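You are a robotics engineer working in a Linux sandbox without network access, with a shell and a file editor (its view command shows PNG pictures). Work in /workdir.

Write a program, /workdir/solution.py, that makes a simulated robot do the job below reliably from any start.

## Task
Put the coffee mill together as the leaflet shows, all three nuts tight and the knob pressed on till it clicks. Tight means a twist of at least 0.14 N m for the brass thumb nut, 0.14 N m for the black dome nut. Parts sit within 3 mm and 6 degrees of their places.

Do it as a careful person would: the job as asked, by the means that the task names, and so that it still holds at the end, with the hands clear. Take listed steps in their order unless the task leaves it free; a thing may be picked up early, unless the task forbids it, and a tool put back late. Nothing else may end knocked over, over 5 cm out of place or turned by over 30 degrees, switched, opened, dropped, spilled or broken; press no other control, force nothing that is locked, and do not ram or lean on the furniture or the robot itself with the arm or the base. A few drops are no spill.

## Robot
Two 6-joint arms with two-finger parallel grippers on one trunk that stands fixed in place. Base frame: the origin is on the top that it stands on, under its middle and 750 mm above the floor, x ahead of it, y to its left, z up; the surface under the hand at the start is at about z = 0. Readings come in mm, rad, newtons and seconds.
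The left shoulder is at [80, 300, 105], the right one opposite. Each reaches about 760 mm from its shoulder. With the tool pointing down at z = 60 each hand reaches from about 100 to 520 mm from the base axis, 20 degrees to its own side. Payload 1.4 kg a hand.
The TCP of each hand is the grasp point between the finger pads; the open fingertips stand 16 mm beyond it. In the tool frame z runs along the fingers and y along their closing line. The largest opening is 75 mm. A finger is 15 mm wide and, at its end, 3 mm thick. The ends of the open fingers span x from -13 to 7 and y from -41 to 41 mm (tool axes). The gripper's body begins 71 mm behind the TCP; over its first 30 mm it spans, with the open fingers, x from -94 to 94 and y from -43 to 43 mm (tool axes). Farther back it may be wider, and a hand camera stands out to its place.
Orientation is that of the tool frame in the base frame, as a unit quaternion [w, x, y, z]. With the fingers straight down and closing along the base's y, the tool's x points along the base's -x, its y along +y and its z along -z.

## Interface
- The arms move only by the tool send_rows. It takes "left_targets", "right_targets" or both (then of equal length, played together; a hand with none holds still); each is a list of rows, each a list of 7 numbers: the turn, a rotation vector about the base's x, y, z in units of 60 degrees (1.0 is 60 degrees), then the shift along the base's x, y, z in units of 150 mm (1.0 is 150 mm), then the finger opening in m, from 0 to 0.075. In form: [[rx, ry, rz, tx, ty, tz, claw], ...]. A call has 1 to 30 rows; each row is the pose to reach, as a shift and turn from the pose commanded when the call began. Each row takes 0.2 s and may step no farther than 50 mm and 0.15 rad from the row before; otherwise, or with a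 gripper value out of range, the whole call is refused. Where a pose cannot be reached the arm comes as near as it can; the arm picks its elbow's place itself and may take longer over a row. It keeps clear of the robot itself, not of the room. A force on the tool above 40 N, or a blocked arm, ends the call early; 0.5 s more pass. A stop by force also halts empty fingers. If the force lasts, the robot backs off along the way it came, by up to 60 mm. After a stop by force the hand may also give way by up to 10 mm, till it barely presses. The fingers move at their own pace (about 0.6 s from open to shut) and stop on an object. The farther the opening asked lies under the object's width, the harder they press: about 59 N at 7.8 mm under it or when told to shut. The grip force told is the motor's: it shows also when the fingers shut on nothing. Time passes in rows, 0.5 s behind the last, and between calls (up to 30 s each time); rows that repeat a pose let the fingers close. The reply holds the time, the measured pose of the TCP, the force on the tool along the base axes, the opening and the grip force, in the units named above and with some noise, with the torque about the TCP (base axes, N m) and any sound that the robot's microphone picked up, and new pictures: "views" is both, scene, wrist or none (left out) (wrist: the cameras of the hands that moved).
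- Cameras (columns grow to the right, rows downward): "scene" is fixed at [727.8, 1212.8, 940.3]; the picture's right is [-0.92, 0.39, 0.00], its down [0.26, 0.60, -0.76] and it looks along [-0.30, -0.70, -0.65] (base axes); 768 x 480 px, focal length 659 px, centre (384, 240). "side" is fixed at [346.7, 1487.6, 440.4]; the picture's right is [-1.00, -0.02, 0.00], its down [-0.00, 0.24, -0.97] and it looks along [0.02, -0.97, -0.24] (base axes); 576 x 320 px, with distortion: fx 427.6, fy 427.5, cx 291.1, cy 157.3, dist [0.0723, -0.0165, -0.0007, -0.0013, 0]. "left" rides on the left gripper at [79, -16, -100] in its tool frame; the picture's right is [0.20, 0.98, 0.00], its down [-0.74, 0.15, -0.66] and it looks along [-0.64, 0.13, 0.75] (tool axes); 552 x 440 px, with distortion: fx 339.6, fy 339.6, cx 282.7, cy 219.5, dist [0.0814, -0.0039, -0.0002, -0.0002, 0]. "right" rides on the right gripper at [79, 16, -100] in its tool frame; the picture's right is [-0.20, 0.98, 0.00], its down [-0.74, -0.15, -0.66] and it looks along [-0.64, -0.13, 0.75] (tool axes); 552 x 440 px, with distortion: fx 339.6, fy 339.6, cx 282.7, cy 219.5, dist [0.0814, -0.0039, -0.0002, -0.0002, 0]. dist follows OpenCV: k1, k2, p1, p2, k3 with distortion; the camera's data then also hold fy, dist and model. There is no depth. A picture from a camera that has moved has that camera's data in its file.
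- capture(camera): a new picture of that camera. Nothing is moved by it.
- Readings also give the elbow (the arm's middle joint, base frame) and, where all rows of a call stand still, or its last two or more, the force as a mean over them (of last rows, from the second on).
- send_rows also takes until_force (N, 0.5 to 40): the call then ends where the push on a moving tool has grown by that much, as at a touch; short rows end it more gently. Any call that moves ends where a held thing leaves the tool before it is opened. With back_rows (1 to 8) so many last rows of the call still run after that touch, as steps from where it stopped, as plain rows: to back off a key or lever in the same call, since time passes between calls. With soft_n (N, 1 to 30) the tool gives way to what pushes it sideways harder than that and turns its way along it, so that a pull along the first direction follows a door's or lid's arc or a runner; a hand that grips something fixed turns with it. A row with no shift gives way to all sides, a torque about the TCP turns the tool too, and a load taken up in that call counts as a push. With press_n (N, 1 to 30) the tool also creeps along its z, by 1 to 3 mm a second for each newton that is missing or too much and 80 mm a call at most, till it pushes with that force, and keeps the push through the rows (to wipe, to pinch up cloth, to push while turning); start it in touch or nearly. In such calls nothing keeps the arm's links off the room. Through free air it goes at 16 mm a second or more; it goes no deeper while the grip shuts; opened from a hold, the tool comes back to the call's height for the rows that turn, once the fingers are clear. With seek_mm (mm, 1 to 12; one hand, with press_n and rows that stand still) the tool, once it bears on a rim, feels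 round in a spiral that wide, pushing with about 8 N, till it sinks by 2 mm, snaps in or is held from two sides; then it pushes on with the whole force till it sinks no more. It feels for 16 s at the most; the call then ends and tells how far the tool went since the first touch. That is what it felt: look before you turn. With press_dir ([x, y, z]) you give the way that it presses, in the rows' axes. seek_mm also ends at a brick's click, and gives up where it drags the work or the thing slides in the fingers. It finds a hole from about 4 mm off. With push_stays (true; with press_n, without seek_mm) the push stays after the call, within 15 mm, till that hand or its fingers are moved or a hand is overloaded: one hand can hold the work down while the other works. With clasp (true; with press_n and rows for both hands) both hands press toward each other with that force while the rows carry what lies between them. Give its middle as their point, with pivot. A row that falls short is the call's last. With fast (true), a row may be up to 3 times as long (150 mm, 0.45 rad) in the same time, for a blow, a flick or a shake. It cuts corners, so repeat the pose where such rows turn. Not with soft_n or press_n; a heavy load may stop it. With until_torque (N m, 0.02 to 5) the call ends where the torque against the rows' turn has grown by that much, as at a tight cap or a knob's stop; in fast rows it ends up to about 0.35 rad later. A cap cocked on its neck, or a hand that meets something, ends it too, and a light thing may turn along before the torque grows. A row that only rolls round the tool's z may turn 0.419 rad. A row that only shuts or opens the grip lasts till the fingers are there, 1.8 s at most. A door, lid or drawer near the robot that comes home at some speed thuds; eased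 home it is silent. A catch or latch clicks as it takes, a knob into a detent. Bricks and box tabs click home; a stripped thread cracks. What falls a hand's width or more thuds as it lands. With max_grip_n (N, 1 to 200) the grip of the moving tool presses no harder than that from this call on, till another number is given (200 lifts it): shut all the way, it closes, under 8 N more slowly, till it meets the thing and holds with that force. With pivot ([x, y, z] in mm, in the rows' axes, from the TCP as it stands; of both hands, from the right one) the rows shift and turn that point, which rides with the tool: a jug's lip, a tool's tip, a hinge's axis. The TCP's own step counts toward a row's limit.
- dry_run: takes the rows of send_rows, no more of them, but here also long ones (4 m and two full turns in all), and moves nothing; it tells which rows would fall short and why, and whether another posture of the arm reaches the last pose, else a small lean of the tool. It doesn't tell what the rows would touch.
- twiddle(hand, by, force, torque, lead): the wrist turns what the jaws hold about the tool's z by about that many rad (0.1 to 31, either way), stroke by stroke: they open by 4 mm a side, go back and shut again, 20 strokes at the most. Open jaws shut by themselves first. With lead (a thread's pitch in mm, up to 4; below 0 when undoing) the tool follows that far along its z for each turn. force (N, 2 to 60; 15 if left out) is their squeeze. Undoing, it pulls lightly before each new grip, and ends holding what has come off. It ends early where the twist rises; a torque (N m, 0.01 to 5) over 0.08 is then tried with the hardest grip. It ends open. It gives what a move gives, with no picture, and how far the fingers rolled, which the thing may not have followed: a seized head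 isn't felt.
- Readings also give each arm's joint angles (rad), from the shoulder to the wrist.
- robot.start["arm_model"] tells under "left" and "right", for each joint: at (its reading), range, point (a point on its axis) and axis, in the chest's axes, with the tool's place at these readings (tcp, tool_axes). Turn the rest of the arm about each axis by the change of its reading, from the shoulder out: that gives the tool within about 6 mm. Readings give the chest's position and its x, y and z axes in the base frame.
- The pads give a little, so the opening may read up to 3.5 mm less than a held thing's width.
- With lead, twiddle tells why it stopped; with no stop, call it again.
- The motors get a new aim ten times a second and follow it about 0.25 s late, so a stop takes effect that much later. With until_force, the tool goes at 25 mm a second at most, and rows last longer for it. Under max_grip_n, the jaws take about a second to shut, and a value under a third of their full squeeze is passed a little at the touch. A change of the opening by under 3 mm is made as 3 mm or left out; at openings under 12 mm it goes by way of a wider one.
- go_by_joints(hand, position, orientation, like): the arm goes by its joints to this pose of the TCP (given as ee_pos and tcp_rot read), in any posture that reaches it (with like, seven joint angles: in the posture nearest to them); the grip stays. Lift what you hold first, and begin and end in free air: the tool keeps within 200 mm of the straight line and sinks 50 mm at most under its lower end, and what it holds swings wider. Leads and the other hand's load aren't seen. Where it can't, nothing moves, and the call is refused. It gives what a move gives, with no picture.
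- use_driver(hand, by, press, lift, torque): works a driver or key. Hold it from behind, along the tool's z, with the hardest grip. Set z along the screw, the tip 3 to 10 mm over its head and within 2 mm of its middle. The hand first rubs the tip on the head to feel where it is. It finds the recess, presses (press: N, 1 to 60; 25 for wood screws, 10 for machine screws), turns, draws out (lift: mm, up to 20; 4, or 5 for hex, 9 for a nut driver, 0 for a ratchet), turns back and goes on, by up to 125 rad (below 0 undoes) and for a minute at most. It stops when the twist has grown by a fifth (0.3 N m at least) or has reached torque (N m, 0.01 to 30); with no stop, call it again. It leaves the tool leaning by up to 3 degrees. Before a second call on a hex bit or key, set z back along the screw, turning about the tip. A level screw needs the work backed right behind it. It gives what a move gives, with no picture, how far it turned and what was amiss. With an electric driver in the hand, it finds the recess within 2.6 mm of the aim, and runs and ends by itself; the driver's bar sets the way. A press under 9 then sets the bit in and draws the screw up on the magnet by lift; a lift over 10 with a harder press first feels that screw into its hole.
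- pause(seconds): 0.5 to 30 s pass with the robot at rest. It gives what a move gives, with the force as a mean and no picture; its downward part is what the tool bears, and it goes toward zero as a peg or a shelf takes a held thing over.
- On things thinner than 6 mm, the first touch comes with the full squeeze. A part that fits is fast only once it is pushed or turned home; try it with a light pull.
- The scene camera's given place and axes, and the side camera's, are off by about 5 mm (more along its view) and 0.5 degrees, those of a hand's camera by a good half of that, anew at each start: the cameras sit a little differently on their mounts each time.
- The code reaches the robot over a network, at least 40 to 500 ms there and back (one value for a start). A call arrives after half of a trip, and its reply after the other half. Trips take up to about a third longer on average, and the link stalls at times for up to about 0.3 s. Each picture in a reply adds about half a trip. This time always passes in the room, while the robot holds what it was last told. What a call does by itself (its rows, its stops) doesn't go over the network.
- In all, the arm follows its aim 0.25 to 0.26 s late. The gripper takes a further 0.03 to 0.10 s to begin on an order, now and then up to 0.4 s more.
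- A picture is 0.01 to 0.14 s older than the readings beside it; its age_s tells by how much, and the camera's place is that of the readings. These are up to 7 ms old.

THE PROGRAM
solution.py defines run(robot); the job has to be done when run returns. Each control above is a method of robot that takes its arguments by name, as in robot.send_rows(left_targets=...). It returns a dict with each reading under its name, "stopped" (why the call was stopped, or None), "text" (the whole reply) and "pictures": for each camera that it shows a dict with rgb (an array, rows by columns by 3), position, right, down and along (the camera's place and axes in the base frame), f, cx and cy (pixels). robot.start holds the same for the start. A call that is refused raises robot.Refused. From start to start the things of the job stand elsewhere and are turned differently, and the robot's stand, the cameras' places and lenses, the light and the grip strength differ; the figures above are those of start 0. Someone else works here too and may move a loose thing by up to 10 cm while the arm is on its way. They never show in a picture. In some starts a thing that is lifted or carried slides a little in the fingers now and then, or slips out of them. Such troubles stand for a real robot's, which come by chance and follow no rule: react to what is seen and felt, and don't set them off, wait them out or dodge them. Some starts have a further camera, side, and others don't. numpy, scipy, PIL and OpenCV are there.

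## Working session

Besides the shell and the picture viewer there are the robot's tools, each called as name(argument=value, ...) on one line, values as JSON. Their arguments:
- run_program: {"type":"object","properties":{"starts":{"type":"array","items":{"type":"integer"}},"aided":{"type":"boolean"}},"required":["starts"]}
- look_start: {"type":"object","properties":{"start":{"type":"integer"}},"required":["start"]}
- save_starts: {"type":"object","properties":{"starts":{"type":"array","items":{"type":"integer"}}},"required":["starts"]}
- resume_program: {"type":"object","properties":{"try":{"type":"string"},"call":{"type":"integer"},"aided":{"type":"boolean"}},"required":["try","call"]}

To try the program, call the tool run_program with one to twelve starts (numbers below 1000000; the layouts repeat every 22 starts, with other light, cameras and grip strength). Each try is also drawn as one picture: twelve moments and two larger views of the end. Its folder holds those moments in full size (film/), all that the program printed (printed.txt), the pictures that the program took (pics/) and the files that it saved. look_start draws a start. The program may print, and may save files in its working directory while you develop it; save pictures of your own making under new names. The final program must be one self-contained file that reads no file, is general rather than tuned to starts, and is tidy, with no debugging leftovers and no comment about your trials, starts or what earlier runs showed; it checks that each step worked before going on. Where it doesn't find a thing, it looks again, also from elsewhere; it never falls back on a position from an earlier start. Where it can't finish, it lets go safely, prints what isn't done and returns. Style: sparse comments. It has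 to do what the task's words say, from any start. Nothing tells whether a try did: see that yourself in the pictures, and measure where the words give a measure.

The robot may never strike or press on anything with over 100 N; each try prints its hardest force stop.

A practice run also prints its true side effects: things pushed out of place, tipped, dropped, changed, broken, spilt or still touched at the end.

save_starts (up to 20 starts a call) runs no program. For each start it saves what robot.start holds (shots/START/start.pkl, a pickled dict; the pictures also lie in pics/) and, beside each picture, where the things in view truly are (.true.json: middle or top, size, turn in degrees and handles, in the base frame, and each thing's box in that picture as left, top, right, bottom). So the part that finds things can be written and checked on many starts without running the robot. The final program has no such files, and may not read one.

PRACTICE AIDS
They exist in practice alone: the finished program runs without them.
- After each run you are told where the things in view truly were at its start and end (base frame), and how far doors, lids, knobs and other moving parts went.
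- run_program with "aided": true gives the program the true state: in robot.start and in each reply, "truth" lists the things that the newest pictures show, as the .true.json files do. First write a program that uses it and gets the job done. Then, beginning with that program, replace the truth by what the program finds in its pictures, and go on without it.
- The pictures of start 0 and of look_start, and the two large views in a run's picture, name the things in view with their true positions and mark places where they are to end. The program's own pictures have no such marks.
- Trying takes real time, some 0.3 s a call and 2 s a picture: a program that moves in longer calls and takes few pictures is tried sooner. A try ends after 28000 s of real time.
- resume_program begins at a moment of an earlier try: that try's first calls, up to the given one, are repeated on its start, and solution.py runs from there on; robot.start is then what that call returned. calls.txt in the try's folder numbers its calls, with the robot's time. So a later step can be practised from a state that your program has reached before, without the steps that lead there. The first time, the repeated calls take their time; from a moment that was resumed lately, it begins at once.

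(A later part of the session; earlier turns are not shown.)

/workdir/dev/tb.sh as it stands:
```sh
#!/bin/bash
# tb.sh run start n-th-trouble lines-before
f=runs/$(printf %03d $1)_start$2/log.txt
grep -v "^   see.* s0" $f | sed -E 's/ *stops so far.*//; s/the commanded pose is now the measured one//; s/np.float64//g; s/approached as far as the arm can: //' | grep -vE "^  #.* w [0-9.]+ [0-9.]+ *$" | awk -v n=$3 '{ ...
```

```bash
cd /workdir; cat src/60_world.py
```

```text
# ---------------------------------------------------------------- the table and what is on it

SEEN = 0.56
ON_TABLE = spread((3, 3, 0.1), (0.1, 0.1, 3))
SKIN = finger_skin()
MAST = 52.0
MAST_LINE = vec(0, 0, 70), vec(-162, 0, 540)
GAZES = [rx(0.29) @ ry(aside) for aside in (0, 0.22, -0.22, 0.42, -0.42)]
MIDWAY = vec(0, -0.18, 1.5, 1.33, 0, 0)


class Thing:
    """A part, or the easel. Its pose counts from its parent: an arm, another thing or the table (None)."""

    def __init__(self, belief, name, solid):
        self.belief, self.name, self.kind, self.solid = belief, name, name.split()[0], solid
        self.node, self.parent, self.known, self.done = belief.add(ON_TABLE), None, False, False
        self.slack, self.hint, self.fast = ON_TABLE, None, False
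        self.height = solid.hi[2] + 14 * (name == "spindle")
        self.skin = solid.P[np.unique(np.round(solid.P / 6), axis=0, return_index=True)[1]]

    def tool(self):
        return self.node.value() if self.parent is None else self.parent.tool() @ self.node.value()

    @property
    def T(self):
        return self.node.T if self.parent is None else self.parent.T @ self.node.T

    @property
    def middle(self):
        return apply(self.T, self.solid.middle)

    @property
    def top(self):
        return apply(self.T, self.solid.hull)[:, 2].max()

    def hang(self, parent, slack):
        U = self.tool()
        self.belief.assign(self.node, U if parent is None else parent.tool().inverse() @ U)
        self.parent, self.slack = parent, slack

    def put(self, T, cov, parent=None, slack=ON_TABLE):
        self.belief.reset(self.node, T, cov)
        self.parent, self.slack, self.known = parent, slack, True

    def lay(self, T, mm):
        """Note that it lies on the table about as T has it."""
        T = self.solid.resting(*apply(T, self.solid.middle)[:2], self.solid.level(T))
        self.put(T, self.solid.sliding(T, mm, 4), None, self.solid.sliding(T, 3, 4))
        self.done = False

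    def lose(self, near):
        self.hang(None, ON_TABLE)
        self.known, self.hint = False, near

    @property
    def root(self):
        return self.parent.root if isinstance(self.parent, Thing) else self

    def on(self, other):
        return self is other or isinstance(self.parent, Thing) and self.parent.on(other)


def balls(arm, q, width):
    """Middles and radii of balls that cover an arm; the hand's come first, and their number."""
    frames = arm.frames(q, True)
    y, half = -17.0 * arm.side, max(32.0, width / 2 + 8)
    hand = [(a, b, -79, 19) for a in (-78, -55, -32, -10) for b in np.linspace(-half, half, 5)]
    hand += [(87, y, -107, 21), (50, y, -112, 10), (15, y, -118, 10), (-44, 0, -118, 32), (-44, 0, -160, 32)]
    fingers = [np.c_[(SKIN + (0, width / 2, 0)) * (1, s, 1), np.zeros(len(SKIN))] for s in (1, -1)]
    hand = np.vstack(fingers + [hand])
    shoulder, elbow, wrist = (frames[k][:3, 3] for k in (1, 2, 3))
    P = np.vstack([apply(frames[6] @ arm.wander.T, hand[:, :3]), apply(frames[4], [(45, 0, 0), (70, 0, 0), (0, 0, 38)]),
                   np.linspace(wrist, elbow, 6), np.linspace(elbow, shoulder, 6)[1:4]])
    return P, np.r_[hand[:, 3], 33, 33, 33, 38, [42] * 8], len(hand) + 2


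def outer_balls(arm, q, width):
    P, r, _ = balls(arm, q, width)
    some = (r > 0) | (np.arange(len(r)) % 5 == 0)
    return np.vstack([np.c_[P[some], np.maximum(r[some], 5)], [*arm.base[:3, 3], 60]])


def apart(a, b):
    return (cdist(a[:, :3], b[:, :3]) - a[:, 3:] - b[:, 3]).min()


def segment_distance(P, a, b):
    t = np.clip((P - a) @ (b - a) / ((b - a) @ (b - a)), 0, 1)
    return np.linalg.norm(P - a - t[:, None] * (b - a), axis=1)


def explore(arm, ends, free, rng):
    """Grow random trees of postures from both ends till they meet. Gives the way after the first end, or None."""
    trees = [[(q, [q])] for q in ends]

    def grow(tree, goal, most):
        q, way = min(tree, key=lambda node: norm((node[0] - goal) * LEVER))
        new = q + (goal - q) * min(1.0, most / (norm((goal - q) * LEVER) + 1e-6))
        if arm.leeway(new) > min(0.02, arm.leeway(q)) and free(q, new):
            tree.append((new, way + [new]))
            return True
        return False

    for n in range(900):
        tree, other = trees[n % 2], trees[1 - n % 2]
        goal = RAISED + (ends[0] + (ends[1] - ends[0]) * rng.random()) * (1, 0, 0, 0, 0, 1)
        goal = (goal if n % 6 < 4 else ends[n % 2]) + rng.normal(size=6) * 130 / LEVER
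        if grow(tree, goal, rng.uniform(30, 130)) and grow(other, tree[-1][0], np.inf):
            way = trees[0][-1][1] + trees[1][-1][1][-2::-1]
            for k in range(len(way) - 2, 0, -1):
                if norm((way[k + 1] - way[k - 1]) * LEVER) < 260 and free(way[k - 1], way[k + 1]):
                    del way[k]
            return way[1:]
    return None


class World:
    def __init__(self, robot):
        self.robot, self.belief, self.solids = robot, Belief(), kit()
        self.left, self.right = self.arms = [Arm(robot, name, self.belief) for name in ("left", "right")]
        names = ["easel", "body", "drawer", "hopper", "lid", "block", "spindle", "crank", "ring", "wheel", "knob",
                 "dome", "nut 1", "nut 2"]
        self.things = {name: Thing(self.belief, name, self.solids[name.split()[0]]) for name in names}
        self.scene = self.belief.add(spread((4, 4, 8), 0.5), Picture(robot.start["pictures"]["scene"]).given)
        self.fingers = [Solid([finger(s)], 2) for s in (1, -1)]
        self.slide = Solid([box(*SLIDE)], 8, 4)
        self.jaws = Solid([finger(1, OPEN), finger(-1, OPEN)], 1)
        self.jaws.keep_edges(self.jaws.P[:, 2] > np.where(self.jaws.P[:, 0] > 0, -48, -40))
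        self.rng, self.table = np.random.default_rng(1), None

    def __getitem__(self, name):
        return self.things[name]

    def other(self, arm):
        return self.right if arm is self.left else self.left

    # ------------------------------------------------------------ room to move

    def obstacles(self, arm=None, skip=()):
        """Solids and their poses; a fitted crank that has swung out of sight may be anywhere on its circle."""
        things = [t for t in self.things.values() if t not in skip and (arm is None or t.parent is not arm)]
        return [(t.solid, t.T) if t.known else (self.solids["sweep"], t.T) for t in things
                if t.known or t.done and t.name == "crank"]

    def floor(self):
        """The height up to which things may stand that haven't been found."""
        lost = [t for t in self.things.values() if not t.known and t.name != "easel"]
        riders = [t.top for t in self.things.values() if t.known and any(t.on(other) for other in lost)]
        return max([t.height for t in lost] + riders, default=0.0)

    def rooms(self, arm, path, width, load=None, obstacles=None, floor=None, alone=False):
        """For each posture, the least gap between the arm, with a load (thing, pose in the tool), and all else."""
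        points, own, post = [], [], arm.base[:3, 3]
        for q in path:
            P, r, hand = balls(arm, q, width)
            if load:
                extra = apply(arm.place(q) @ load[1], load[0].skin)
                P, r, hand = np.vstack([extra, P]), np.r_[np.zeros(len(extra)), r], hand + len(extra)
            own.append((np.minimum(segment_distance(P[:hand], post * (1, 1, 0), post) - 66,
                                   segment_distance(P[:hand], post, P[-4]) - 48) - r[:hand]).min())
            points.append(P)
        P, r = np.vstack(points), np.tile(r, len(path))
        gap = np.minimum(np.hypot(P[:, 0], P[:, 1]), segment_distance(P, *MAST_LINE)) - MAST
        floor, upper_arm = self.floor() if floor is None else floor, np.hypot(*(P - post).T[:2]) < 110
        gap = np.minimum(gap, P[:, 2] - np.where(upper_arm, min(floor, 120), floor))
        if self.table is not None:
            gap = np.minimum(gap, self.unknown(arm, P))
        other = self.other(arm)
        Q = outer_balls(other, other.rest if alone else other.q, other.width)
        near = np.all((P > Q[:, :3].min(0) - 150) & (P < Q[:, :3].max(0) + 150), 1)
        if near.any():
            gap[near] = np.minimum(gap[near], (cdist(P[near], Q[:, :3]) - Q[:, 3]).min(1) - 10)
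        for solid, T in self.obstacles(arm) if obstacles is None else obstacles:
            near = np.linalg.norm(P - apply(T, solid.middle), axis=1) - r < solid.radius + 40
            if near.any():
                gap[near] = np.minimum(gap[near], solid.distance(apply(inv(T), P[near])))
        return np.minimum((gap - r).reshape(len(path), -1).min(1), own)

    def unknown(self, arm, P):
        """How far points stay from where others' things may stand, beside ours, or a wall, behind the easel."""
        beyond, (x, y, _) = self.beyond_table(P), apply(inv(self["easel"].T), P).T
        wall = np.max([125 - y - 0.2 * np.abs(x), 45 - beyond, 262 - np.hypot(*(P - arm.base[:3, 3]).T[:2])], 0)
        return np.minimum(wall, np.maximum(170 - beyond, P[:, 2] - 135))

    def mark_table(self):
        """Take as the free table only what lies between the things that have been seen on it."""
        P = [apply(t.T, t.solid.hull)[:, :2] for t in self.things.values() if t.known]
        P += [circle(40, 8, *self.left.base[:2, 3]), circle(40)]
        self.table = ConvexHull(np.vstack(P + ([] if self.table is None else [self.table.points[self.table.vertices]])))

    def beyond_table(self, P):
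        return (P[..., :2] @ self.table.equations[:, :2].T + self.table.equations[:, 2]).max(-1)

    def room(self, *arguments, **options):
        return self.rooms(*arguments, **options).min()

    def carried(self, arm):
        return arm.held and (arm.held, arm.held.node.T)

    def route(self, arm, goal, roam=False):
        """Joint values to pass on the way to a goal; where the way is long, above all that is loose."""
        width, load, obstacles = max(arm.width, arm.opening), self.carried(arm), self.obstacles(arm)
        tops = [t.top for t in self.things.values() if t.known and not (t.done or t is arm.held or t.name == "easel")]
        height = np.clip(max(tops, default=0) + 16, 60, 135) if load else 135
        ends = np.array([arm.q, goal])
        have = self.rooms(arm, ends, width, load, obstacles) - 1.5

        def free(a, b):
            path = np.linspace(a, b, 2 + int(norm((b - a) * LEVER) / 18))
            need = np.minimum((have + slope * cdist(path * LEVER, ends * LEVER)).min(1), most)
            return np.all(self.rooms(arm, path, width, load, obstacles) > need)

        def raised(q):
            low, high = (v + q * (1, 0, 0, 0, 0, 1) for v in (MIDWAY, RAISED))
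            return [q + (low - q) * t for t in (0, 0.1, 0.2, 0.3, 0.45, 0.7)] + list(np.linspace(low, high, 4))

        def aloft(q):
            T = arm.place(q)
            P = apply(T, [(0, 0, TIP), (87, 0, -107)])
            lowest = apply(T @ load[1], load[0].skin)[:, 2].min() if load else np.inf
            return min(P[0, 2], P[1, 2] - 21, lowest) > height

        for slope, most in ((0.08, 20), (0.03, 12), (0, 5)):
            if norm((goal - arm.q) * LEVER) < 160 and free(arm.q, goal):
                return [goal]
            options = [[v for v in raised(q) if not roam and aloft(v) and free(q, v)] for q in ends]
            for (_, a), (_, b) in sorted(itertools.product(*map(enumerate, options)), key=lambda p: p[0][0] + p[1][0]):
                if free(a, b):
                    return [a, b, goal]
            way = explore(arm, ends, free, self.rng)
            if way:
                return way
        raise Stuck(f"no free way for the {arm.name} arm")

    def travel(self, arm, goal, alone=True):
        """Take the arm to joint values; the other arm first makes way unless both are at work."""
        if goal is None:
            raise Stuck(f"the {arm.name} hand cannot reach")
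        if alone:
            self.park(self.other(arm))
        for attempt in range(4):
            way = self.route(arm, goal, attempt > 1)
            whole = arm.follow([b for a, b in zip([arm.q] + way, way[:-1]) if norm(b - a) > 0.01] + [goal])
            if whole or norm((goal - arm.q) * LEVER) < 25:
                return
        raise Stuck(f"the {arm.name} arm is held up")

    def park(self, arm):
        if norm((arm.q - arm.rest) * LEVER) > 30:
            self.travel(arm, arm.rest, False)

    def open(self, arm, opening):
        """Set the empty fingers, once they are clear of everything."""
        for attempt in range(3):
            if min(self.room(arm, [arm.q], width) for width in np.linspace(arm.width, opening, 4)) > 5:
                break
            if attempt < 2:
                self.rise(arm, 25)
            else:
                self.park(arm)
        arm.jaws(opening)

    def rise(self, arm, height):
        """Lift the hand straight up, or as nearly so as the arm allows."""
        ways = (UP, unit(UP - arm.T[:3, 2]), -arm.T[:3, 2])
        for within, way, share in itertools.product((2, 12), ways, (1, 0.7)):
            path = arm.straight(arm.T, shifted(arm.T, way * height * share), 9, within)
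            if path:
                arm.follow(path, 10)
                return

    def attach(self, arm, thing, point):
        """Note that the fingers have shut on a point of a thing, which centres and squares it."""
        T = inv(arm.T) @ thing.T
        at_point = inv(T) @ pose(apply(T, point))
        A = adjoint(at_point)
        thing.hang(arm, A @ spread((1.2, 0.5, 1.2), (1, 2.5, 1.2)) @ A.T)
        arm.held, arm.held_width = thing, arm.width
        self.belief.loosen(thing.node, A @ spread((0.4, 2, 0.3), (1.5, 0.5, 2)) @ A.T)
        U, axis = thing.node.value() @ at_point, T[:3, 2]
        square = pose(U.T[:3, 3] * (1, 0, 1), rot(np.cross(axis, unit(axis * (1, 0, 1)))))
        self.belief.tell(U, square, (FREE, 0.3, FREE), (1.0 if abs(axis[1]) < 0.2 else FREE, FREE, FREE))

    def spin(self, yaw):
        """Note that the spindle has been turned so that the crank points about this way."""
        node = self["spindle"].node
        node.T = node.T @ flat(0, 0, yaw - yaw_of(self["crank"].T))
        self.belief.loosen(node, spread(0.0, (0, 0, 10)))

    # ------------------------------------------------------------ looking

    def hand(self, arm):
        fingers = [(f, arm.T @ pose((0, s * arm.width / 2, 0))) for f, s in zip(self.fingers, (1, -1))]
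        return fingers + [(self.slide, arm.T)]

    def hands(self, camera, arm=None):
        """The grippers' parts as (solid, pose in the camera's axes, margin)."""
        return [(solid, inv(camera) @ T, 0.6 if a is arm else 1.5 if a.held else 12)
                for a in self.arms for solid, T in self.hand(a)]

    def screens(self, camera, arm=None, skip=None):
        """All that may hide a thing."""
        return self.hands(camera, arm) + [(t.solid, inv(camera) @ t.T, -0.3 if t.parent or skip and skip.parent else 1.0)
                                          for t in self.things.values() if t.known and t is not skip]

    def measure(self, pic, camera, thing, arm=None, slack=None, need=SEEN):
        """Refine a thing's pose, and the camera's, on one picture. Gives the fit, or None."""
        slack = thing.slack if slack is None else slack
        U = camera().inverse() @ thing.tool()
        fit = locate(pic, thing.solid, U.T, self.belief.spread(U) + slack, self.screens(camera().T, arm, thing),
                     self.rng)
        if fit is None or fit.score < need * thing.solid.crisp:
            return None
        info, pull = fit.blunted()
        fit.moved = surprise(self.belief.spread(U), twist(U.T, fit.T), info, pull) > 18
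        if fit.moved:
            self.belief.loosen(thing.node, slack)
        self.belief.update(U, fit.T, info, pull)
        return fit

    def snap(self, arm):
        return Picture(self.robot.capture(camera=arm.name)["pictures"][arm.name])

    def sight(self, pic, arm, thing):
        """Measure a thing; where it isn't as expected, allow for a greater shift."""
        fit = self.measure(pic, arm.camera, thing, arm)
        for times in (16, 64) if thing is arm.held and thing.solid.radius > 35 else (16,):
            fit = fit or self.measure(pic, arm.camera, thing, arm, times * thing.slack, SEEN + 0.08)
        return fit

    def look(self, arm, *things, keen=()):
        """Take a picture and refine what the hand holds, then the given things, large ones first."""
        pic, things = self.snap(arm), sorted({*things, *keen} - {arm.held}, key=lambda t: (-t.solid.radius, t.name))
        fits = {arm.held: self.sight(pic, arm, arm.held)} if arm.held else {}
        for t in things:
            if t.known:
                fits[t] = self.sight(pic, arm, t) if t in keen else self.measure(pic, arm.camera, t, arm)
        return fits

    def near(self, point):
        return [t for t in self.things.values() if t.known and t.name != "easel" and not (t.done and t.name == "ring")
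                and norm((t.middle - point) * (1, 1, 0.5)) < 130 + t.solid.radius]

    def watch(self, arm, part=None, keenly=False, eye=None):
        """Look at what a hand holds and at all that is joined to a part. Gives whether each of the two showed."""
        root = part and part.root
        joined = [t for t in self.things.values() if t.on(root) and not (t.name == "ring" and self["hopper"].done)]
        fits = self.look(eye or arm, *joined, keen=[part] * keenly + [arm.held] * bool(eye))
        proofs = joined if part is root or part.name == "spindle" else [part]
        return bool(fits.get(arm.held)), any(map(fits.get, proofs))

    def watch_across(self, arm, part, point):
        """The same with the other hand's camera as well, from the side. Gives whether the part showed."""
        eye, held = self.other(arm), arm.held
        own, toward = unit(point - arm.camera().T[:3, 3]), bearing(point - eye.base[:3, 3])
        skip = [t for t in self.things.values() if t is held or t.solid.distance(apply(inv(t.T), [point]))[0] < 8]
        wishes = [unit(rz(toward + turn) @ (1, 0, -0.5)) for turn in (0, 0.9, -0.9, 1.8, -1.8)]
        views = (self.vantage(eye, point, wish, 140 + held.solid.radius, skip, own) for wish in wishes)
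        try:
            self.travel(eye, next((q for q in views if q is not None), None), False)
        except Stuck:
            self.park(eye)
            return False
        self.belief.loosen(held.node, about(held.solid.middle, spread(1.5, 1.5)))
        self.watch(arm, part)
        found = self.watch(arm, part, True, eye)[1]
        self.park(eye)
        return found

    def confirm(self, arm, part):
        sought = part.root if part.name == "spindle" else part
        if not self.check(arm, sought):
            raise Stuck(f"the {sought.name} is not where it was")

    def check(self, arm, thing):
        """Whether a thing is about where it was thought to be; if not, it counts as lost."""
        if self.look(arm, *self.near(thing.middle), keen=[thing]).get(thing):
            return True
        back, toward = arm.q, unit((thing.middle - arm.base[:3, 3]) * (1, 1, 0))
        riders = [t for t in self.things.values() if t.on(thing)]
        views = [self.vantage(arm, thing.middle, rz(side) @ toward - 1.2 * UP, 130 + thing.solid.radius, riders)
                 for side in (0.7, -0.7)]
        if thing.done and all(q is None for q in views):
            return True
        for q in views:
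            if q is not None:
                self.travel(arm, q, False)
                if self.look(arm, *self.near(thing.middle), keen=[thing]).get(thing):
                    self.travel(arm, back, False)
                    return True
        if thing.parent is self["block"]:
            thing.parent.lose(thing.parent.middle)
        thing.lose(thing.middle)
        return False

    def vantage(self, arm, point, wish, far=190.0, skip=(), across=UP):
        """A posture from which the hand camera sees a point: as nearly along `wish` as it can, not along `across`."""
        n, noise = 30000, self.rng.normal
        ways = unit(unit(wish) + noise(size=(n, 3)) * self.rng.uniform(0, 0.7, (n, 1)))
        sides, times = unit(np.cross(ways, noise(size=(n, 3)))), 1 + np.abs(noise(0, 0.8, n))
        C = np.tile(np.eye(4), (n, 1, 1))
        C[:, :3] = np.stack([sides, np.cross(ways, sides), ways, point - ways * far * times[:, None]], 2)
        gaze = np.arange(n) % len(GAZES)
        T = C @ np.array([inv(arm.mount.T @ pose(R=R)) for R in GAZES])[gaze]
        cost = np.arccos(np.minimum(ways @ unit(wish), 1)) + 0.5 * times + 0.4 * T[:, 2, 2] + 0.2 * ((gaze + 1) // 2)
        cost += 0.15 * arm.strain(arm.backward(T))
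        obstacles, load = self.obstacles(arm), self.carried(arm)
        blinds = self.obstacles(arm, skip) + self.hand(self.other(arm))
        cramped = np.linalg.norm(np.stack([C, T])[..., :2, 3] - arm.base[:2, 3], axis=2).min(0) < 110
        cost[cramped | (ways[:, 2] > -0.35) | (ways @ across > 0.65) | (T[:, 2, 3] < self.floor() + 25)] = np.inf
        for k in np.argsort(cost)[:min(250, np.isfinite(cost).sum())]:
            before = blinds + ([(load[0].solid, T[k] @ load[1])] if load else [])
            if not any(solid.hides(apply(inv(at), [point]), apply(inv(at), C[k, :3, 3]))[0] for solid, at in before):
                q = arm.solve(T[k], 0.05)
                if q is not None and self.room(arm, [q], max(arm.width, arm.opening), load, obstacles) > 14:
                    return q
        return None

    def wake(self, arm):
        """Correct the hand camera's place by the outline of the open fingers, and lift the hand."""
        U, pic = arm.mount.value().inverse(), Picture(self.robot.start["pictures"][arm.name])
        fit = locate(pic, self.jaws, U.T, self.belief.spread(U) + spread(0.3, 0.1), (), self.rng)
        if fit and fit.score > 0.6:
            self.belief.update(U, fit.T, *fit.blunted())
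        arm.anchor(arm.q)
        arm.follow([arm.q + (0, -0.15, -0.09, 0, 0, 0), RAISED + arm.q * (1, 0, 0, 0, 0, 0)])
```

```bash
cd /workdir; cat src/50_arm.py
```

```text
# ---------------------------------------------------------------- the arms

DOWN = np.diag([-1.0, 1.0, -1.0])
UPPER, FORE, CROOK = 264.03, math.hypot(244.98, 60.03), math.atan2(60.03, 244.98)
FLANGE = pose((-44, 0, -166.3), DOWN)
STIFFNESS = vec(80, 80, 80, 10.5, 10.5, 10) * 1000
FRICTION = vec(2, 3, 4, 4, 4, 5) / 1000
LEVER = vec(350, 350, 350, 240, 170, 90)
WANDER = about((0, 0, -80), spread(0.9, 0.25))
FREE = np.inf
RAISED = vec(0, -0.42, 1.3, 1.4, 0, 0)


class Stuck(Exception):
    """A step could not be done."""


def links(q):
    a, b, c, d = rz(q[0]), ry(q[1]), ry(q[2] - PI / 2), ry(q[3] - PI / 2)
    return [pose(a[:, 0] * 20, a), pose(b[:, 2] * UPPER, b), pose(c @ (244.98, 0, 60.03), c), pose(d[:, 2] * -74, d),
            pose(R=rx(q[4])), pose(R=rz(q[5])) @ FLANGE]


def sag_terms(q):
    """Rows of: link, axis and how much of each unknown sag this posture brings about."""
    lean, fore = q[1] + q[2] + q[3] - PI, math.sin(q[1] + q[2] - CROOK)
    return [(0, 2, q[0]), (1, 1, math.sin(q[1])), (1, 1, fore), (2, 1, fore), (3, 1, math.sin(lean)),
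            (4, 0, math.cos(lean) * math.sin(q[4]))]


def hand_turn(heading, lean=0.0, bank=0.0):
    """Tool axes for fingers that point down, leant forward along the heading and banked across it."""
    return rz(heading) @ ry(-lean) @ rz(bank) @ DOWN


def quaternion_turn(q):
    return Rotation.from_quat(np.roll(q, -1)).as_matrix()


class Arm:
    """One arm. Joint values q are as read; poses are where the tool truly is believed to be."""

    def __init__(self, robot, name, belief):
        self.robot, self.name, self.belief = robot, name, belief
        self.side = 1 if name == "left" else -1
        start = robot.start
        model = start["arm_model"][name]
        self.base = pose(np.add(start["chest position"], [*model["point"][0][:2], 0]).round())
        self.lo, self.hi = np.sort([self.from_readings(v) for v in np.transpose(model["range"])], 0)
        self.lo[2] = CROOK + 0.12
        self.errors = [belief.add(spread(mm, deg)) for mm, deg in (
            ((7, 7, 3), (0.5, 0.8, 1.3)), ((4, 1, 2), (0.3, 1.3, 0.3)), (2, (0.3, 1.3, 0.3)),
            ((3, 1, 2), (0.3, 2.2, 0.3)), (1.5, (2.2, 0.3, 0.3)), (1, (0.3, 0.3, 2.2)), ((1.5, 1.5, 3), 0.3))]
        self.sag = belief.add(spread(vec(0.25, 0.6, 0.5) * DEG, (0.5, 0.6, 0.6)))
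        self.wander = belief.add(WANDER)
        self.read(start)
        self.aim, self.bias, self.visited, self.opening = self.q, np.zeros(6), self.q, OPEN
        self.held, self.held_width, self.load, self.heard = None, 0.0, 0.0, ""
        self.rest = RAISED + vec(1.1 if name == "left" else -0.5, 0, 0, 0, 0, 0)
        mount = inv(self.forward(self.q)) @ Picture(start["pictures"][name]).given
        self.mount = belief.add(spread((1.9, 1.9, 3.5), 0.35), mount)

    def from_readings(self, j):
        return vec(-self.side * j[0], j[1], j[3], j[4], self.side * (j[5] - PI / 2), self.side * j[6])

    def read(self, reply):
        q = self.from_readings(reply[self.name + "_joint angles"])
        J = self.jacobian(q)[:3]
        miss = np.subtract(reply[self.name + "_ee_pos"], self.forward(q)[:3, 3])
        self.q = q + J.T @ np.linalg.solve(J @ J.T + 1e4 * np.eye(3), miss)
        self.width, self.squeeze = reply[self.name + "_width"], reply[self.name + "_grip_force"]
        self.force = np.array(reply.get(self.name + "_mean force", reply[self.name + "_force"]))
        self.torque = np.array(reply[self.name + "_torque"])

    def frames(self, q, corrected=False):
        T, out = self.base, []
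        bend = np.zeros((7, 3))
        if corrected:
            for (link, axis, share), size in zip(sag_terms(q), self.sag.total):
                bend[link, axis] += share * size
        for k, link in enumerate(links(q) + [np.eye(4)]):
            if corrected:
                T = T @ self.errors[k].T @ pose(R=rot(bend[k])) if k < 5 else T @ self.errors[k].T
            out.append(T)
            T = T @ link
        return out

    def forward(self, q):
        return self.frames(q)[-1]

    def jacobian(self, q, point=None):
        frames = np.array(self.frames(q))
        axes = frames[range(6), :3, (2, 1, 1, 1, 0, 2)]
        point = frames[-1, :3, 3] if point is None else point
        return np.vstack([np.cross(axes, point - frames[:6, :3, 3]).T, axes.T])

    def backward(self, T):
        """Joint values of the flawless arm for a pose, or for an array of poses."""
        M = T[..., :3, :3] * (-1, 1, -1)
        x, y, z = np.moveaxis(T[..., :3, 3] + M @ (44, 0, 166.3) - self.base[:3, 3], -1, 0)
        swing = np.arctan2(y, x)
        c, s = np.cos(swing)[..., None], np.sin(swing)[..., None]
        ahead, across = c * M[..., 0, :] + s * M[..., 1, :], c * M[..., 1, :] - s * M[..., 0, :]
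        lean = np.arctan2(ahead[..., 2], M[..., 2, 2])
        x, z = np.hypot(x, y) - 20 + 74 * np.sin(lean), z + 74 * np.cos(lean)
        far = np.clip(np.hypot(x, z), 60, UPPER + FORE - 1e-3)
        shoulder = np.arctan2(x, z) - np.arccos((UPPER ** 2 + far ** 2 - FORE ** 2) / (2 * UPPER * far))
        elbow = PI + CROOK - np.arccos((UPPER ** 2 + FORE ** 2 - far ** 2) / (2 * UPPER * FORE))
        return np.stack([swing, shoulder, elbow, lean + PI - shoulder - elbow,
                         -np.arcsin(np.clip(across[..., 2], -1, 1)), np.arctan2(across[..., 0], across[..., 1])], -1)

    def leeway(self, q):
        """How far the joints are from their limits, and the wrist from passing over the base."""
        fore = q[..., 1] + q[..., 2]
        out = UPPER * np.sin(q[..., 1]) + FORE * np.sin(fore - CROOK) + 74 * np.sin(fore + q[..., 3])
        return np.minimum(np.minimum(q - self.lo, self.hi - q).min(-1), (out - 20) / 250)

    def strain(self, q):
        """How awkward a posture is; infinite near the joints' limits."""
        leeway = self.leeway(q)
        cost = 0.15 * q[..., 5] ** 2 + 0.6 * q[..., 4] ** 2 + 0.04 / np.maximum(leeway, 0.01)
        return np.where(leeway > 0.04, cost, np.inf)

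    def place(self, q):
        return self.frames(q, True)[-1] @ self.wander.T

    def solve(self, T, margin=0.02):
        """The joint values that bring the tool to T, or None."""
        guess = T
        for n in range(3):
            q = self.backward(guess)
            if self.leeway(q) < margin - (0.2, 0.02, 0)[n]:
                return None
            if n < 2:
                guess = T @ inv(self.place(q)) @ self.forward(q)
        return q

    def nearest(self, T, within=6.0):
        """The joint values that bring the tool to T, or else within so many mm of it; or None."""
        q, limits = self.solve(T, 0.005), (self.lo + 0.006, self.hi - 0.006)
        if q is not None:
            return q
        best = least_squares(lambda v: twist(self.place(v), T) * (1, 1, 1, 80, 80, 80),
                             np.clip(self.backward(T), *limits), bounds=limits, max_nfev=15)
        return best.x if norm(best.fun) < within else None

    def tool(self):
        moved = norm((self.q - self.visited) * LEVER)
        self.belief.fade(self.wander, math.exp(-moved / 700), WANDER)
        self.visited = self.q
        frames = self.frames(self.q, True)
        U, back = Uncertain(frames[-1]), inv(frames[-1])
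        for node, T in zip(self.errors, frames):
            U.J[:, node.at] = adjoint(back @ T)
        for k, (link, axis, share) in enumerate(sag_terms(self.q)):
            U.J[:, self.sag.at.start + k] = share * U.J[:, self.errors[link].at.start + 3 + axis]
        return U @ self.wander.value()

    def camera(self):
        return self.tool() @ self.mount.value()

    @property
    def T(self):
        return self.place(self.q)

    def rows(self, aims, openings=None):
        rows, origin = [], self.forward(self.aim)
        for q, opening in zip(aims, openings or [self.opening] * len(aims)):
            T = self.forward(q)
            turn, shift = rotvec(T[:3, :3] @ origin[:3, :3].T) / (60 * DEG), (T[:3, 3] - origin[:3, 3]) / 150
            rows.append([*map(float, turn), *map(float, shift), opening / 1000])
        return {self.name + "_targets": rows}

    def allowed(self, path, opening):
        """Whether the robot's own check lets the arm through these joint values, coming from above."""
        top = RAISED + path[0] * (1, 0, 0, 0, 0, 1)
        aims = [*np.linspace(self.aim, top, 6)[1:], *np.linspace(top, path[0], 5)[1:], *path[1:]]
        return "meet" not in self.robot.dry_run(**self.rows(aims, [min(opening + 8, OPEN)] * len(aims)))["text"]

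    def send(self, aims, openings=None, **options):
        """Play joint aims as rows. False if the call ended early."""
        aims = [np.clip(q, self.lo + 0.004, self.hi - 0.004) for q in aims]
        reply = self.robot.send_rows(**self.rows(aims, openings), **options)
        self.read(reply)
        self.aim, self.opening = aims[-1], openings[-1] if openings else self.opening
        self.heard += reply["text"]
        whole = not reply["stopped"] and "out of reach" not in reply["text"]
        if not whole:
            self.anchor(self.q + self.lead(self.q))
        if self.held and not self.holds:
            raise Stuck(f"the {self.held.name} slipped out of the fingers")
        return whole

    @property
    def holds(self):
        return bool(self.held) and abs(self.width - self.held_width) < min(5, 0.6 * self.held_width)

    def anchor(self, q):
        """Go to joint values by an absolute command, so that the aim is known exactly."""
        q = np.clip(q, self.lo + 0.01, self.hi - 0.01)
        T = self.forward(q)
        like = [-self.side * q[0], q[1], 0, q[2], q[3], self.side * q[4] + PI / 2, self.side * q[5]]
        turn = np.roll(Rotation.from_matrix(T[:3, :3]).as_quat(), 1)
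        try:
            self.read(self.robot.go_by_joints(hand=self.name, position=T[:3, 3].tolist(), orientation=turn.tolist(),
                                              like=[float(v) for v in like]))
            self.aim = q
        except self.robot.Refused:
            self.aim = self.q

    def play(self, aims, pace=40.0, **options):
        """Go through joint aims, at most `pace` mm a row."""
        rows, q = [], self.aim
        for goal in aims:
            n = max(1, math.ceil(norm((goal - q) * LEVER) / (1.5 * pace)))
            while True:
                way = [q + (goal - q) * k / n for k in range(n + 1)]
                poses = [self.forward(v) for v in way]
                steps = np.array([twist(a, b) for a, b in zip(poses, poses[1:])])
                worst = max(np.linalg.norm(steps[:, :3], axis=1).max() / pace,
                            np.linalg.norm(steps[:, 3:], axis=1).max() / min(0.14, 0.04 + pace / 100))
                if worst <= 1:
                    break
                n = max(n + 1, math.ceil(n * worst))
            rows, q = rows + way[1:], goal
        rows.append(rows[-1])
        return all(self.send(rows[k:k + 30], **options) for k in range(0, len(rows), 30))

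    def lead(self, q):
        """How far the aim must lead the joints to bear the load."""
        return self.bias + (self.jacobian(q)[2] * self.load / STIFFNESS if self.load else 0)

    def follow(self, path, pace=40.0, **options):
        """Go through joint values, aiming past each by what friction and load hold back."""
        aims = [b + self.lead(b) + FRICTION * np.tanh((b - a) / 0.002) for a, b in zip([self.q] + path, path)]
        return self.play(aims, pace, **options)

    def straight(self, start, goal, gap, within):
        """Joint values along the straight way between two poses, or None."""
        w = rotvec(goal[:3, :3] @ start[:3, :3].T)
        d = goal[:3, 3] - start[:3, 3]
        n = max(1, math.ceil(max(norm(d), 150 * norm(w)) / gap))
        path = []
        for k in range(1, n + 1):
            path.append(self.nearest(pose(start[:3, 3] + d * k / n, rot(w * k / n) @ start[:3, :3]), within))
            if path[-1] is None:
                return None
        return path

    def line(self, goal, pace=12.0, within=6.0):
        path = self.straight(self.T, goal, max(pace, 6.0) * 0.95, within)
        if path is None:
            raise Stuck(f"the {self.name} hand cannot reach")
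        return self.follow(path, pace)

    def miss(self, goal, point):
        return apply(goal, point) - apply(self.T, point)

    def settle(self, goal, within=0.5, point=(0, 0, 10), tries=3, counts=(1, 1, 1)):
        """Nudge the aim till a point of the tool is where the goal has it, along the axes that count."""
        for _ in range(tries):
            q = self.nearest(goal, 3)
            if q is None or norm(self.miss(goal, point) * counts) < within and norm(twist(self.T, goal)[3:]) < 0.02:
                return
            error = np.clip(q - self.q, -0.03, 0.03)
            lead = np.clip(self.aim - self.q, -0.05, 0.05)
            wanted = self.bias + 0.7 * FRICTION * np.tanh(error / 0.001)
            lead = np.where((wanted - lead) * error > 0, wanted, lead)
            if not self.play([self.q + lead + 0.8 * error]):
                return
            self.bias = np.clip(self.bias + 0.15 * (self.aim - self.q - self.bias), -0.03, 0.03)

    def yielded(self, q, force, point):
        """How far the aim must lead the joints to press with this force at a point of the tool."""
        return force @ self.jacobian(q, apply(self.forward(q), point))[:3] / STIFFNESS

    def jaws(self, opening, force=200):
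        self.send([self.aim] * 4, [float(min(max(opening, 0.0), OPEN))] * 4, max_grip_n=force)
```

```bash
cd /workdir; dev/tb.sh 38 321 2 22 220; echo; sed -n '/== CK lid/,$p' runs/038_start321/log.txt | head -40 | cut -c1-200
```

```text
  tighten (True, 'nut 2', 'left', (-0.9902680687415704))
  seated (True, 'nut 2', array([ 0.  , -0.18,  0.05]), 'tilt 0.4', None)
== CK nut 2 call 389 t 862.5 real 1484
  to_seat lid left w30 lean18 q[-1.45  0.62  1.4   0.84 -0.09 -0.44]
  take (True, 'lid', 28.1, 'level 6.4/7.0', 'call', 405, 't', 886.5, None)
  sink 40.5 [-0.5 -0.1 39.6  0.2 -0.  -0.2] F[-2.3  2.2 -3.4]
  sink 27.9 [ 0.1 -0.4 26.4  0.2  0.   0.1] F[ 1.4 -0.9  0.1]
  sink 19.5 [-0.1 -0.6 17.7  0.2  0.1  0.1] F[ 1.1 -1.2  0.5]
  sink -4.0 [-0.6 -0.4  0.4 -0.7  0.1 -0. ] F[ 2.  -0.3  3.6]
  seated (True, 'lid', array([ 0.02, -0.72,  0.32]), 'tilt 0.2', None)
== CK lid call 423 t 909.2 real 1533
  to_seat wheel left w39 lean24 q[-1.36  0.16  2.26  1.14 -0.09  0.23]
  #469 send t935 n8 l [60.2, 166.9, 39.4] F [0.8, 0.2, -1.5] T [-0.04, 0.01, -0.06] w 38.6 56.0  left hand out of reach, row 5 (row 5: the arm would meet the robot's body; short by 6.0 mm and 0.0 rad)
!! TROUBLE Stuck('the wheel is held fast') call 470 work advance advance fit insert fetch take
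  #472 send t938 n2 l [60.7, 164.2, 61.6] F [0.1, -1.0, 0.2] T [-0.01, 0.0, -0.04] w 38.6 56.2  left hand out of reach, row 1 (row 1: the arm would meet the robot's body; short by 4.0 mm and 0.017 rad)
  put ('wheel', array([-0.7,  0.9, -0. ,  0. ,  0. , -0.1]), None)
  to_seat wheel left w39 lean12 q[-1.64 -0.5   2.61  0.97 -0.17 -1.29]
  #487 send t965 n30 l [84.8, 153.5, 73.9] F [3.4, -1.0, 0.2] T [0.07, 0.04, -0.05] w 62.6 0.0  left hand out of reach, row 29 (row 29: the arm would meet the robot's body; short by 7.0 mm and 0.052 rad)
  #489 send t967 n3 l [81.9, 152.3, 71.2] F [2.3, -2.1, 0.6] T [-0.03, -0.01, -0.11] w 62.7 0.2  left hand out of reach, row 1 (row 1: the arm would meet the robot's body; short by 10.0 mm and 0.07 rad)
  #491 send t968 n3 l [80.3, 151.1, 69.6] F [1.1, -0.1, 1.2] T [0.0, 0.02, 0.02] w 62.7 0.1  left hand out of reach, row 1 (row 1: the arm would meet the robot's body; short by 9.0 mm and 0.07 rad)
  #493 send t970 n3 l [78.4, 150.9, 66.8] F [0.5, -0.2, 1.3] T [0.03, 0.05, 0.01] w 62.7 0.1  left hand out of reach, row 1 (row 1: the arm would meet the robot's body; short by 10.0 mm and 0.07 rad)
!! TROUBLE Stuck('the left arm is held up') call 494 work advance advance fit insert fetch take grasp travel

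== CK lid call 423 t 909.2 real 1533
  to_seat wheel left w39 lean24 q[-1.36  0.16  2.26  1.14 -0.09  0.23]
   see#460 block s0.89 p0.28 inn [ 0.6  3.1 -0.5 -0.   0.  -0.7] 
   see#460 wheel s0.50 p1.00 inn [ 1.1 -0.7  0.8  0.1  0.1 -1.1] 
   see#462 wheel s0.46 p1.00 inn [ 0.  -0.2  0.6  0.   0.   0.5] 
   see#464 wheel s0.51 p1.00 inn [-0.5  0.   0.6 -0.1 -0.2  0.8] 
  #469 send t935 n8 l [60.2, 166.9, 39.4] F [0.8, 0.2, -1.5] T [-0.04, 0.01, -0.06] w 38.6 56.0  left hand out of reach, approached as far as the arm can: row 5 (row 5: the arm would meet the robot's 
!! TROUBLE Stuck('the wheel is held fast') call 470 work advance advance fit insert fetch take
  #472 send t938 n2 l [60.7, 164.2, 61.6] F [0.1, -1.0, 0.2] T [-0.01, 0.0, -0.04] w 38.6 56.2  left hand out of reach, approached as far as the arm can: row 1 (row 1: the arm would meet the robot's b
   see#474 wheel s0.44 p0.84 inn [-2.2  4.   0.4 -0.5 -1.4  0.8] MOVED
   see#480 block s0.87 p0.17 inn [ 1.   0.7 -0.  -0.  -0.   0.6] 
   see#480 wheel s0.52 p0.99 inn [ 0.5 -0.4  0.8  0.1  0.1 -2.3] 
  put ('wheel', array([-0.7,  0.9, -0. ,  0. ,  0. , -0.1]), None)
  to_seat wheel left w39 lean12 q[-1.64 -0.5   2.61  0.97 -0.17 -1.29]
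  #487 send t965 n30 l [84.8, 153.5, 73.9] F [3.4, -1.0, 0.2] T [0.07, 0.04, -0.05] w 62.6 0.0  left hand out of reach, approached as far as the arm can: row 29 (row 29: the arm would meet the robot's
  #489 send t967 n3 l [81.9, 152.3, 71.2] F [2.3, -2.1, 0.6] T [-0.03, -0.01, -0.11] w 62.7 0.2  left hand out of reach, approached as far as the arm can: row 1 (row 1: the arm would meet the robot's 
  #491 send t968 n3 l [80.3, 151.1, 69.6] F [1.1, -0.1, 1.2] T [0.0, 0.02, 0.02] w 62.7 0.1  left hand out of reach, approached as far as the arm can: row 1 (row 1: the arm would meet the robot's body
  #493 send t970 n3 l [78.4, 150.9, 66.8] F [0.5, -0.2, 1.3] T [0.03, 0.05, 0.01] w 62.7 0.1  left hand out of reach, approached as far as the arm can: row 1 (row 1: the arm would meet the robot's bod
!! TROUBLE Stuck('the left arm is held up') call 494 work advance advance fit insert fetch take grasp travel
  to_seat wheel left w39 lean12 q[-1.63 -0.51  2.62  0.93 -0.14 -1.03]
  #501 send t991 n30 l [81.8, 155.9, 74.6] F [0.4, 0.6, 0.5] T [-0.04, 0.02, 0.08] w 62.7 0.1  left hand out of reach, approached as far as the arm can: row 29 (row 29: the arm would meet the robot's 
  #503 send t992 n3 l [79.6, 154.6, 72.2] F [0.8, 0.1, 0.9] T [-0.03, 0.0, -0.03] w 62.7 0.0  left hand out of reach, approached as far as the arm can: row 1 (row 1: the arm would meet the robot's bod
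  #505 send t994 n3 l [78.1, 154.8, 69.2] F [-1.4, 1.0, 0.9] T [0.05, -0.02, 0.03] w 62.7 0.0  left hand out of reach, approached as far as the arm can: row 1 (row 1: the arm would meet the robot's bo
  #507 send t996 n3 l [77.7, 153.3, 67.5] F [-0.2, 0.4, 1.0] T [0.01, -0.02, -0.01] w 62.7 0.0  left hand out of reach, approached as far as the arm can: row 1 (row 1: the arm would meet the robot's b
!! TROUBLE Stuck('the left arm is held up') call 508 work advance advance fit insert fetch take grasp travel
  to_seat wheel left w39 lean12 q[-1.63 -0.51  2.62  0.93 -0.14 -1.03]
  #514 send t1015 n30 l [78.8, 155.6, 73.7] F [2.8, -0.5, 3.1] T [0.06, 0.05, -0.04] w 62.7 0.1  left hand out of reach, approached as far as the arm can: row 28 (row 28: the arm would meet the robot'
  #516 send t1017 n3 l [77.8, 154.4, 72.0] F [0.9, 0.8, 0.2] T [0.02, 0.03, -0.01] w 62.7 0.0  left hand out of reach, approached as far as the arm can: row 1 (row 1: the arm would meet the robot's bo
  #518 send t1019 n3 l [76.2, 154.1, 69.5] F [-0.2, -2.1, 1.0] T [-0.03, 0.02, 0.03] w 62.7 0.0  left hand out of reach, approached as far as the arm can: row 1 (row 1: the arm would meet the robot's 
  #520 send t1020 n3 l [75.5, 153.3, 67.2] F [0.7, 0.5, 0.2] T [-0.01, -0.01, -0.02] w 62.7 0.1  left hand out of reach, approached as far as the arm can: row 1 (row 1: the arm would meet the robot's 
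!! TROUBLE Stuck('the left arm is held up') call 521 work advance advance fit insert fetch take grasp travel
  to_seat wheel left w39 lean18 q[-1.5  -0.53  2.62  0.99 -0.28 -1.42]
  #533 send t1041 n30 l [86.8, 155.0, 73.5] F [1.0, -0.6, 0.6] T [0.06, -0.03, 0.03] w 62.7 0.1  left hand out of reach, approached as far as the arm can: row 29 (row 29: the arm would meet the robot'
  #535 send t1043 n3 l [86.0, 154.3, 70.6] F [2.8, -1.7, 2.4] T [0.07, 0.02, 0.03] w 62.7 0.0  left hand out of reach, approached as far as the arm can: row 1 (row 1: the arm would meet the robot's bo
  #537 send t1044 n3 l [85.3, 153.3, 68.1] F [-0.4, -2.5, 0.2] T [-0.07, -0.03, 0.06] w 62.7 0.0  left hand out of reach, approached as far as the arm can: row 1 (row 1: the arm would meet the robot's
  #539 send t1046 n3 l [84.5, 152.6, 66.0] F [0.0, -0.6, 0.2] T [0.04, 0.0, 0.02] w 62.7 0.1  left hand out of reach, approached as far as the arm can: row 1 (row 1: the arm would meet the robot's bod
!! TROUBLE Stuck('the left arm is held up') call 540 work advance advance fit insert fetch take grasp travel
  to_seat wheel left w39 lean18 q[-1.51 -0.57  2.64  0.94 -0.25 -1.14]
  #547 send t1068 n30 l [80.4, 156.5, 72.7] F [0.8, -0.4, 1.2] T [0.04, 0.01, 0.01] w 62.7 0.0  left hand out of reach, approached as far as the arm can: row 29 (row 29: the arm would meet the robot's
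  #549 send t1070 n3 l [79.1, 155.5, 70.3] F [0.3, 0.6, -0.4] T [0.0, 0.0, -0.02] w 62.7 0.0  left hand out of reach, approached as far as the arm can: row 1 (row 1: the arm would meet the robot's bod
```

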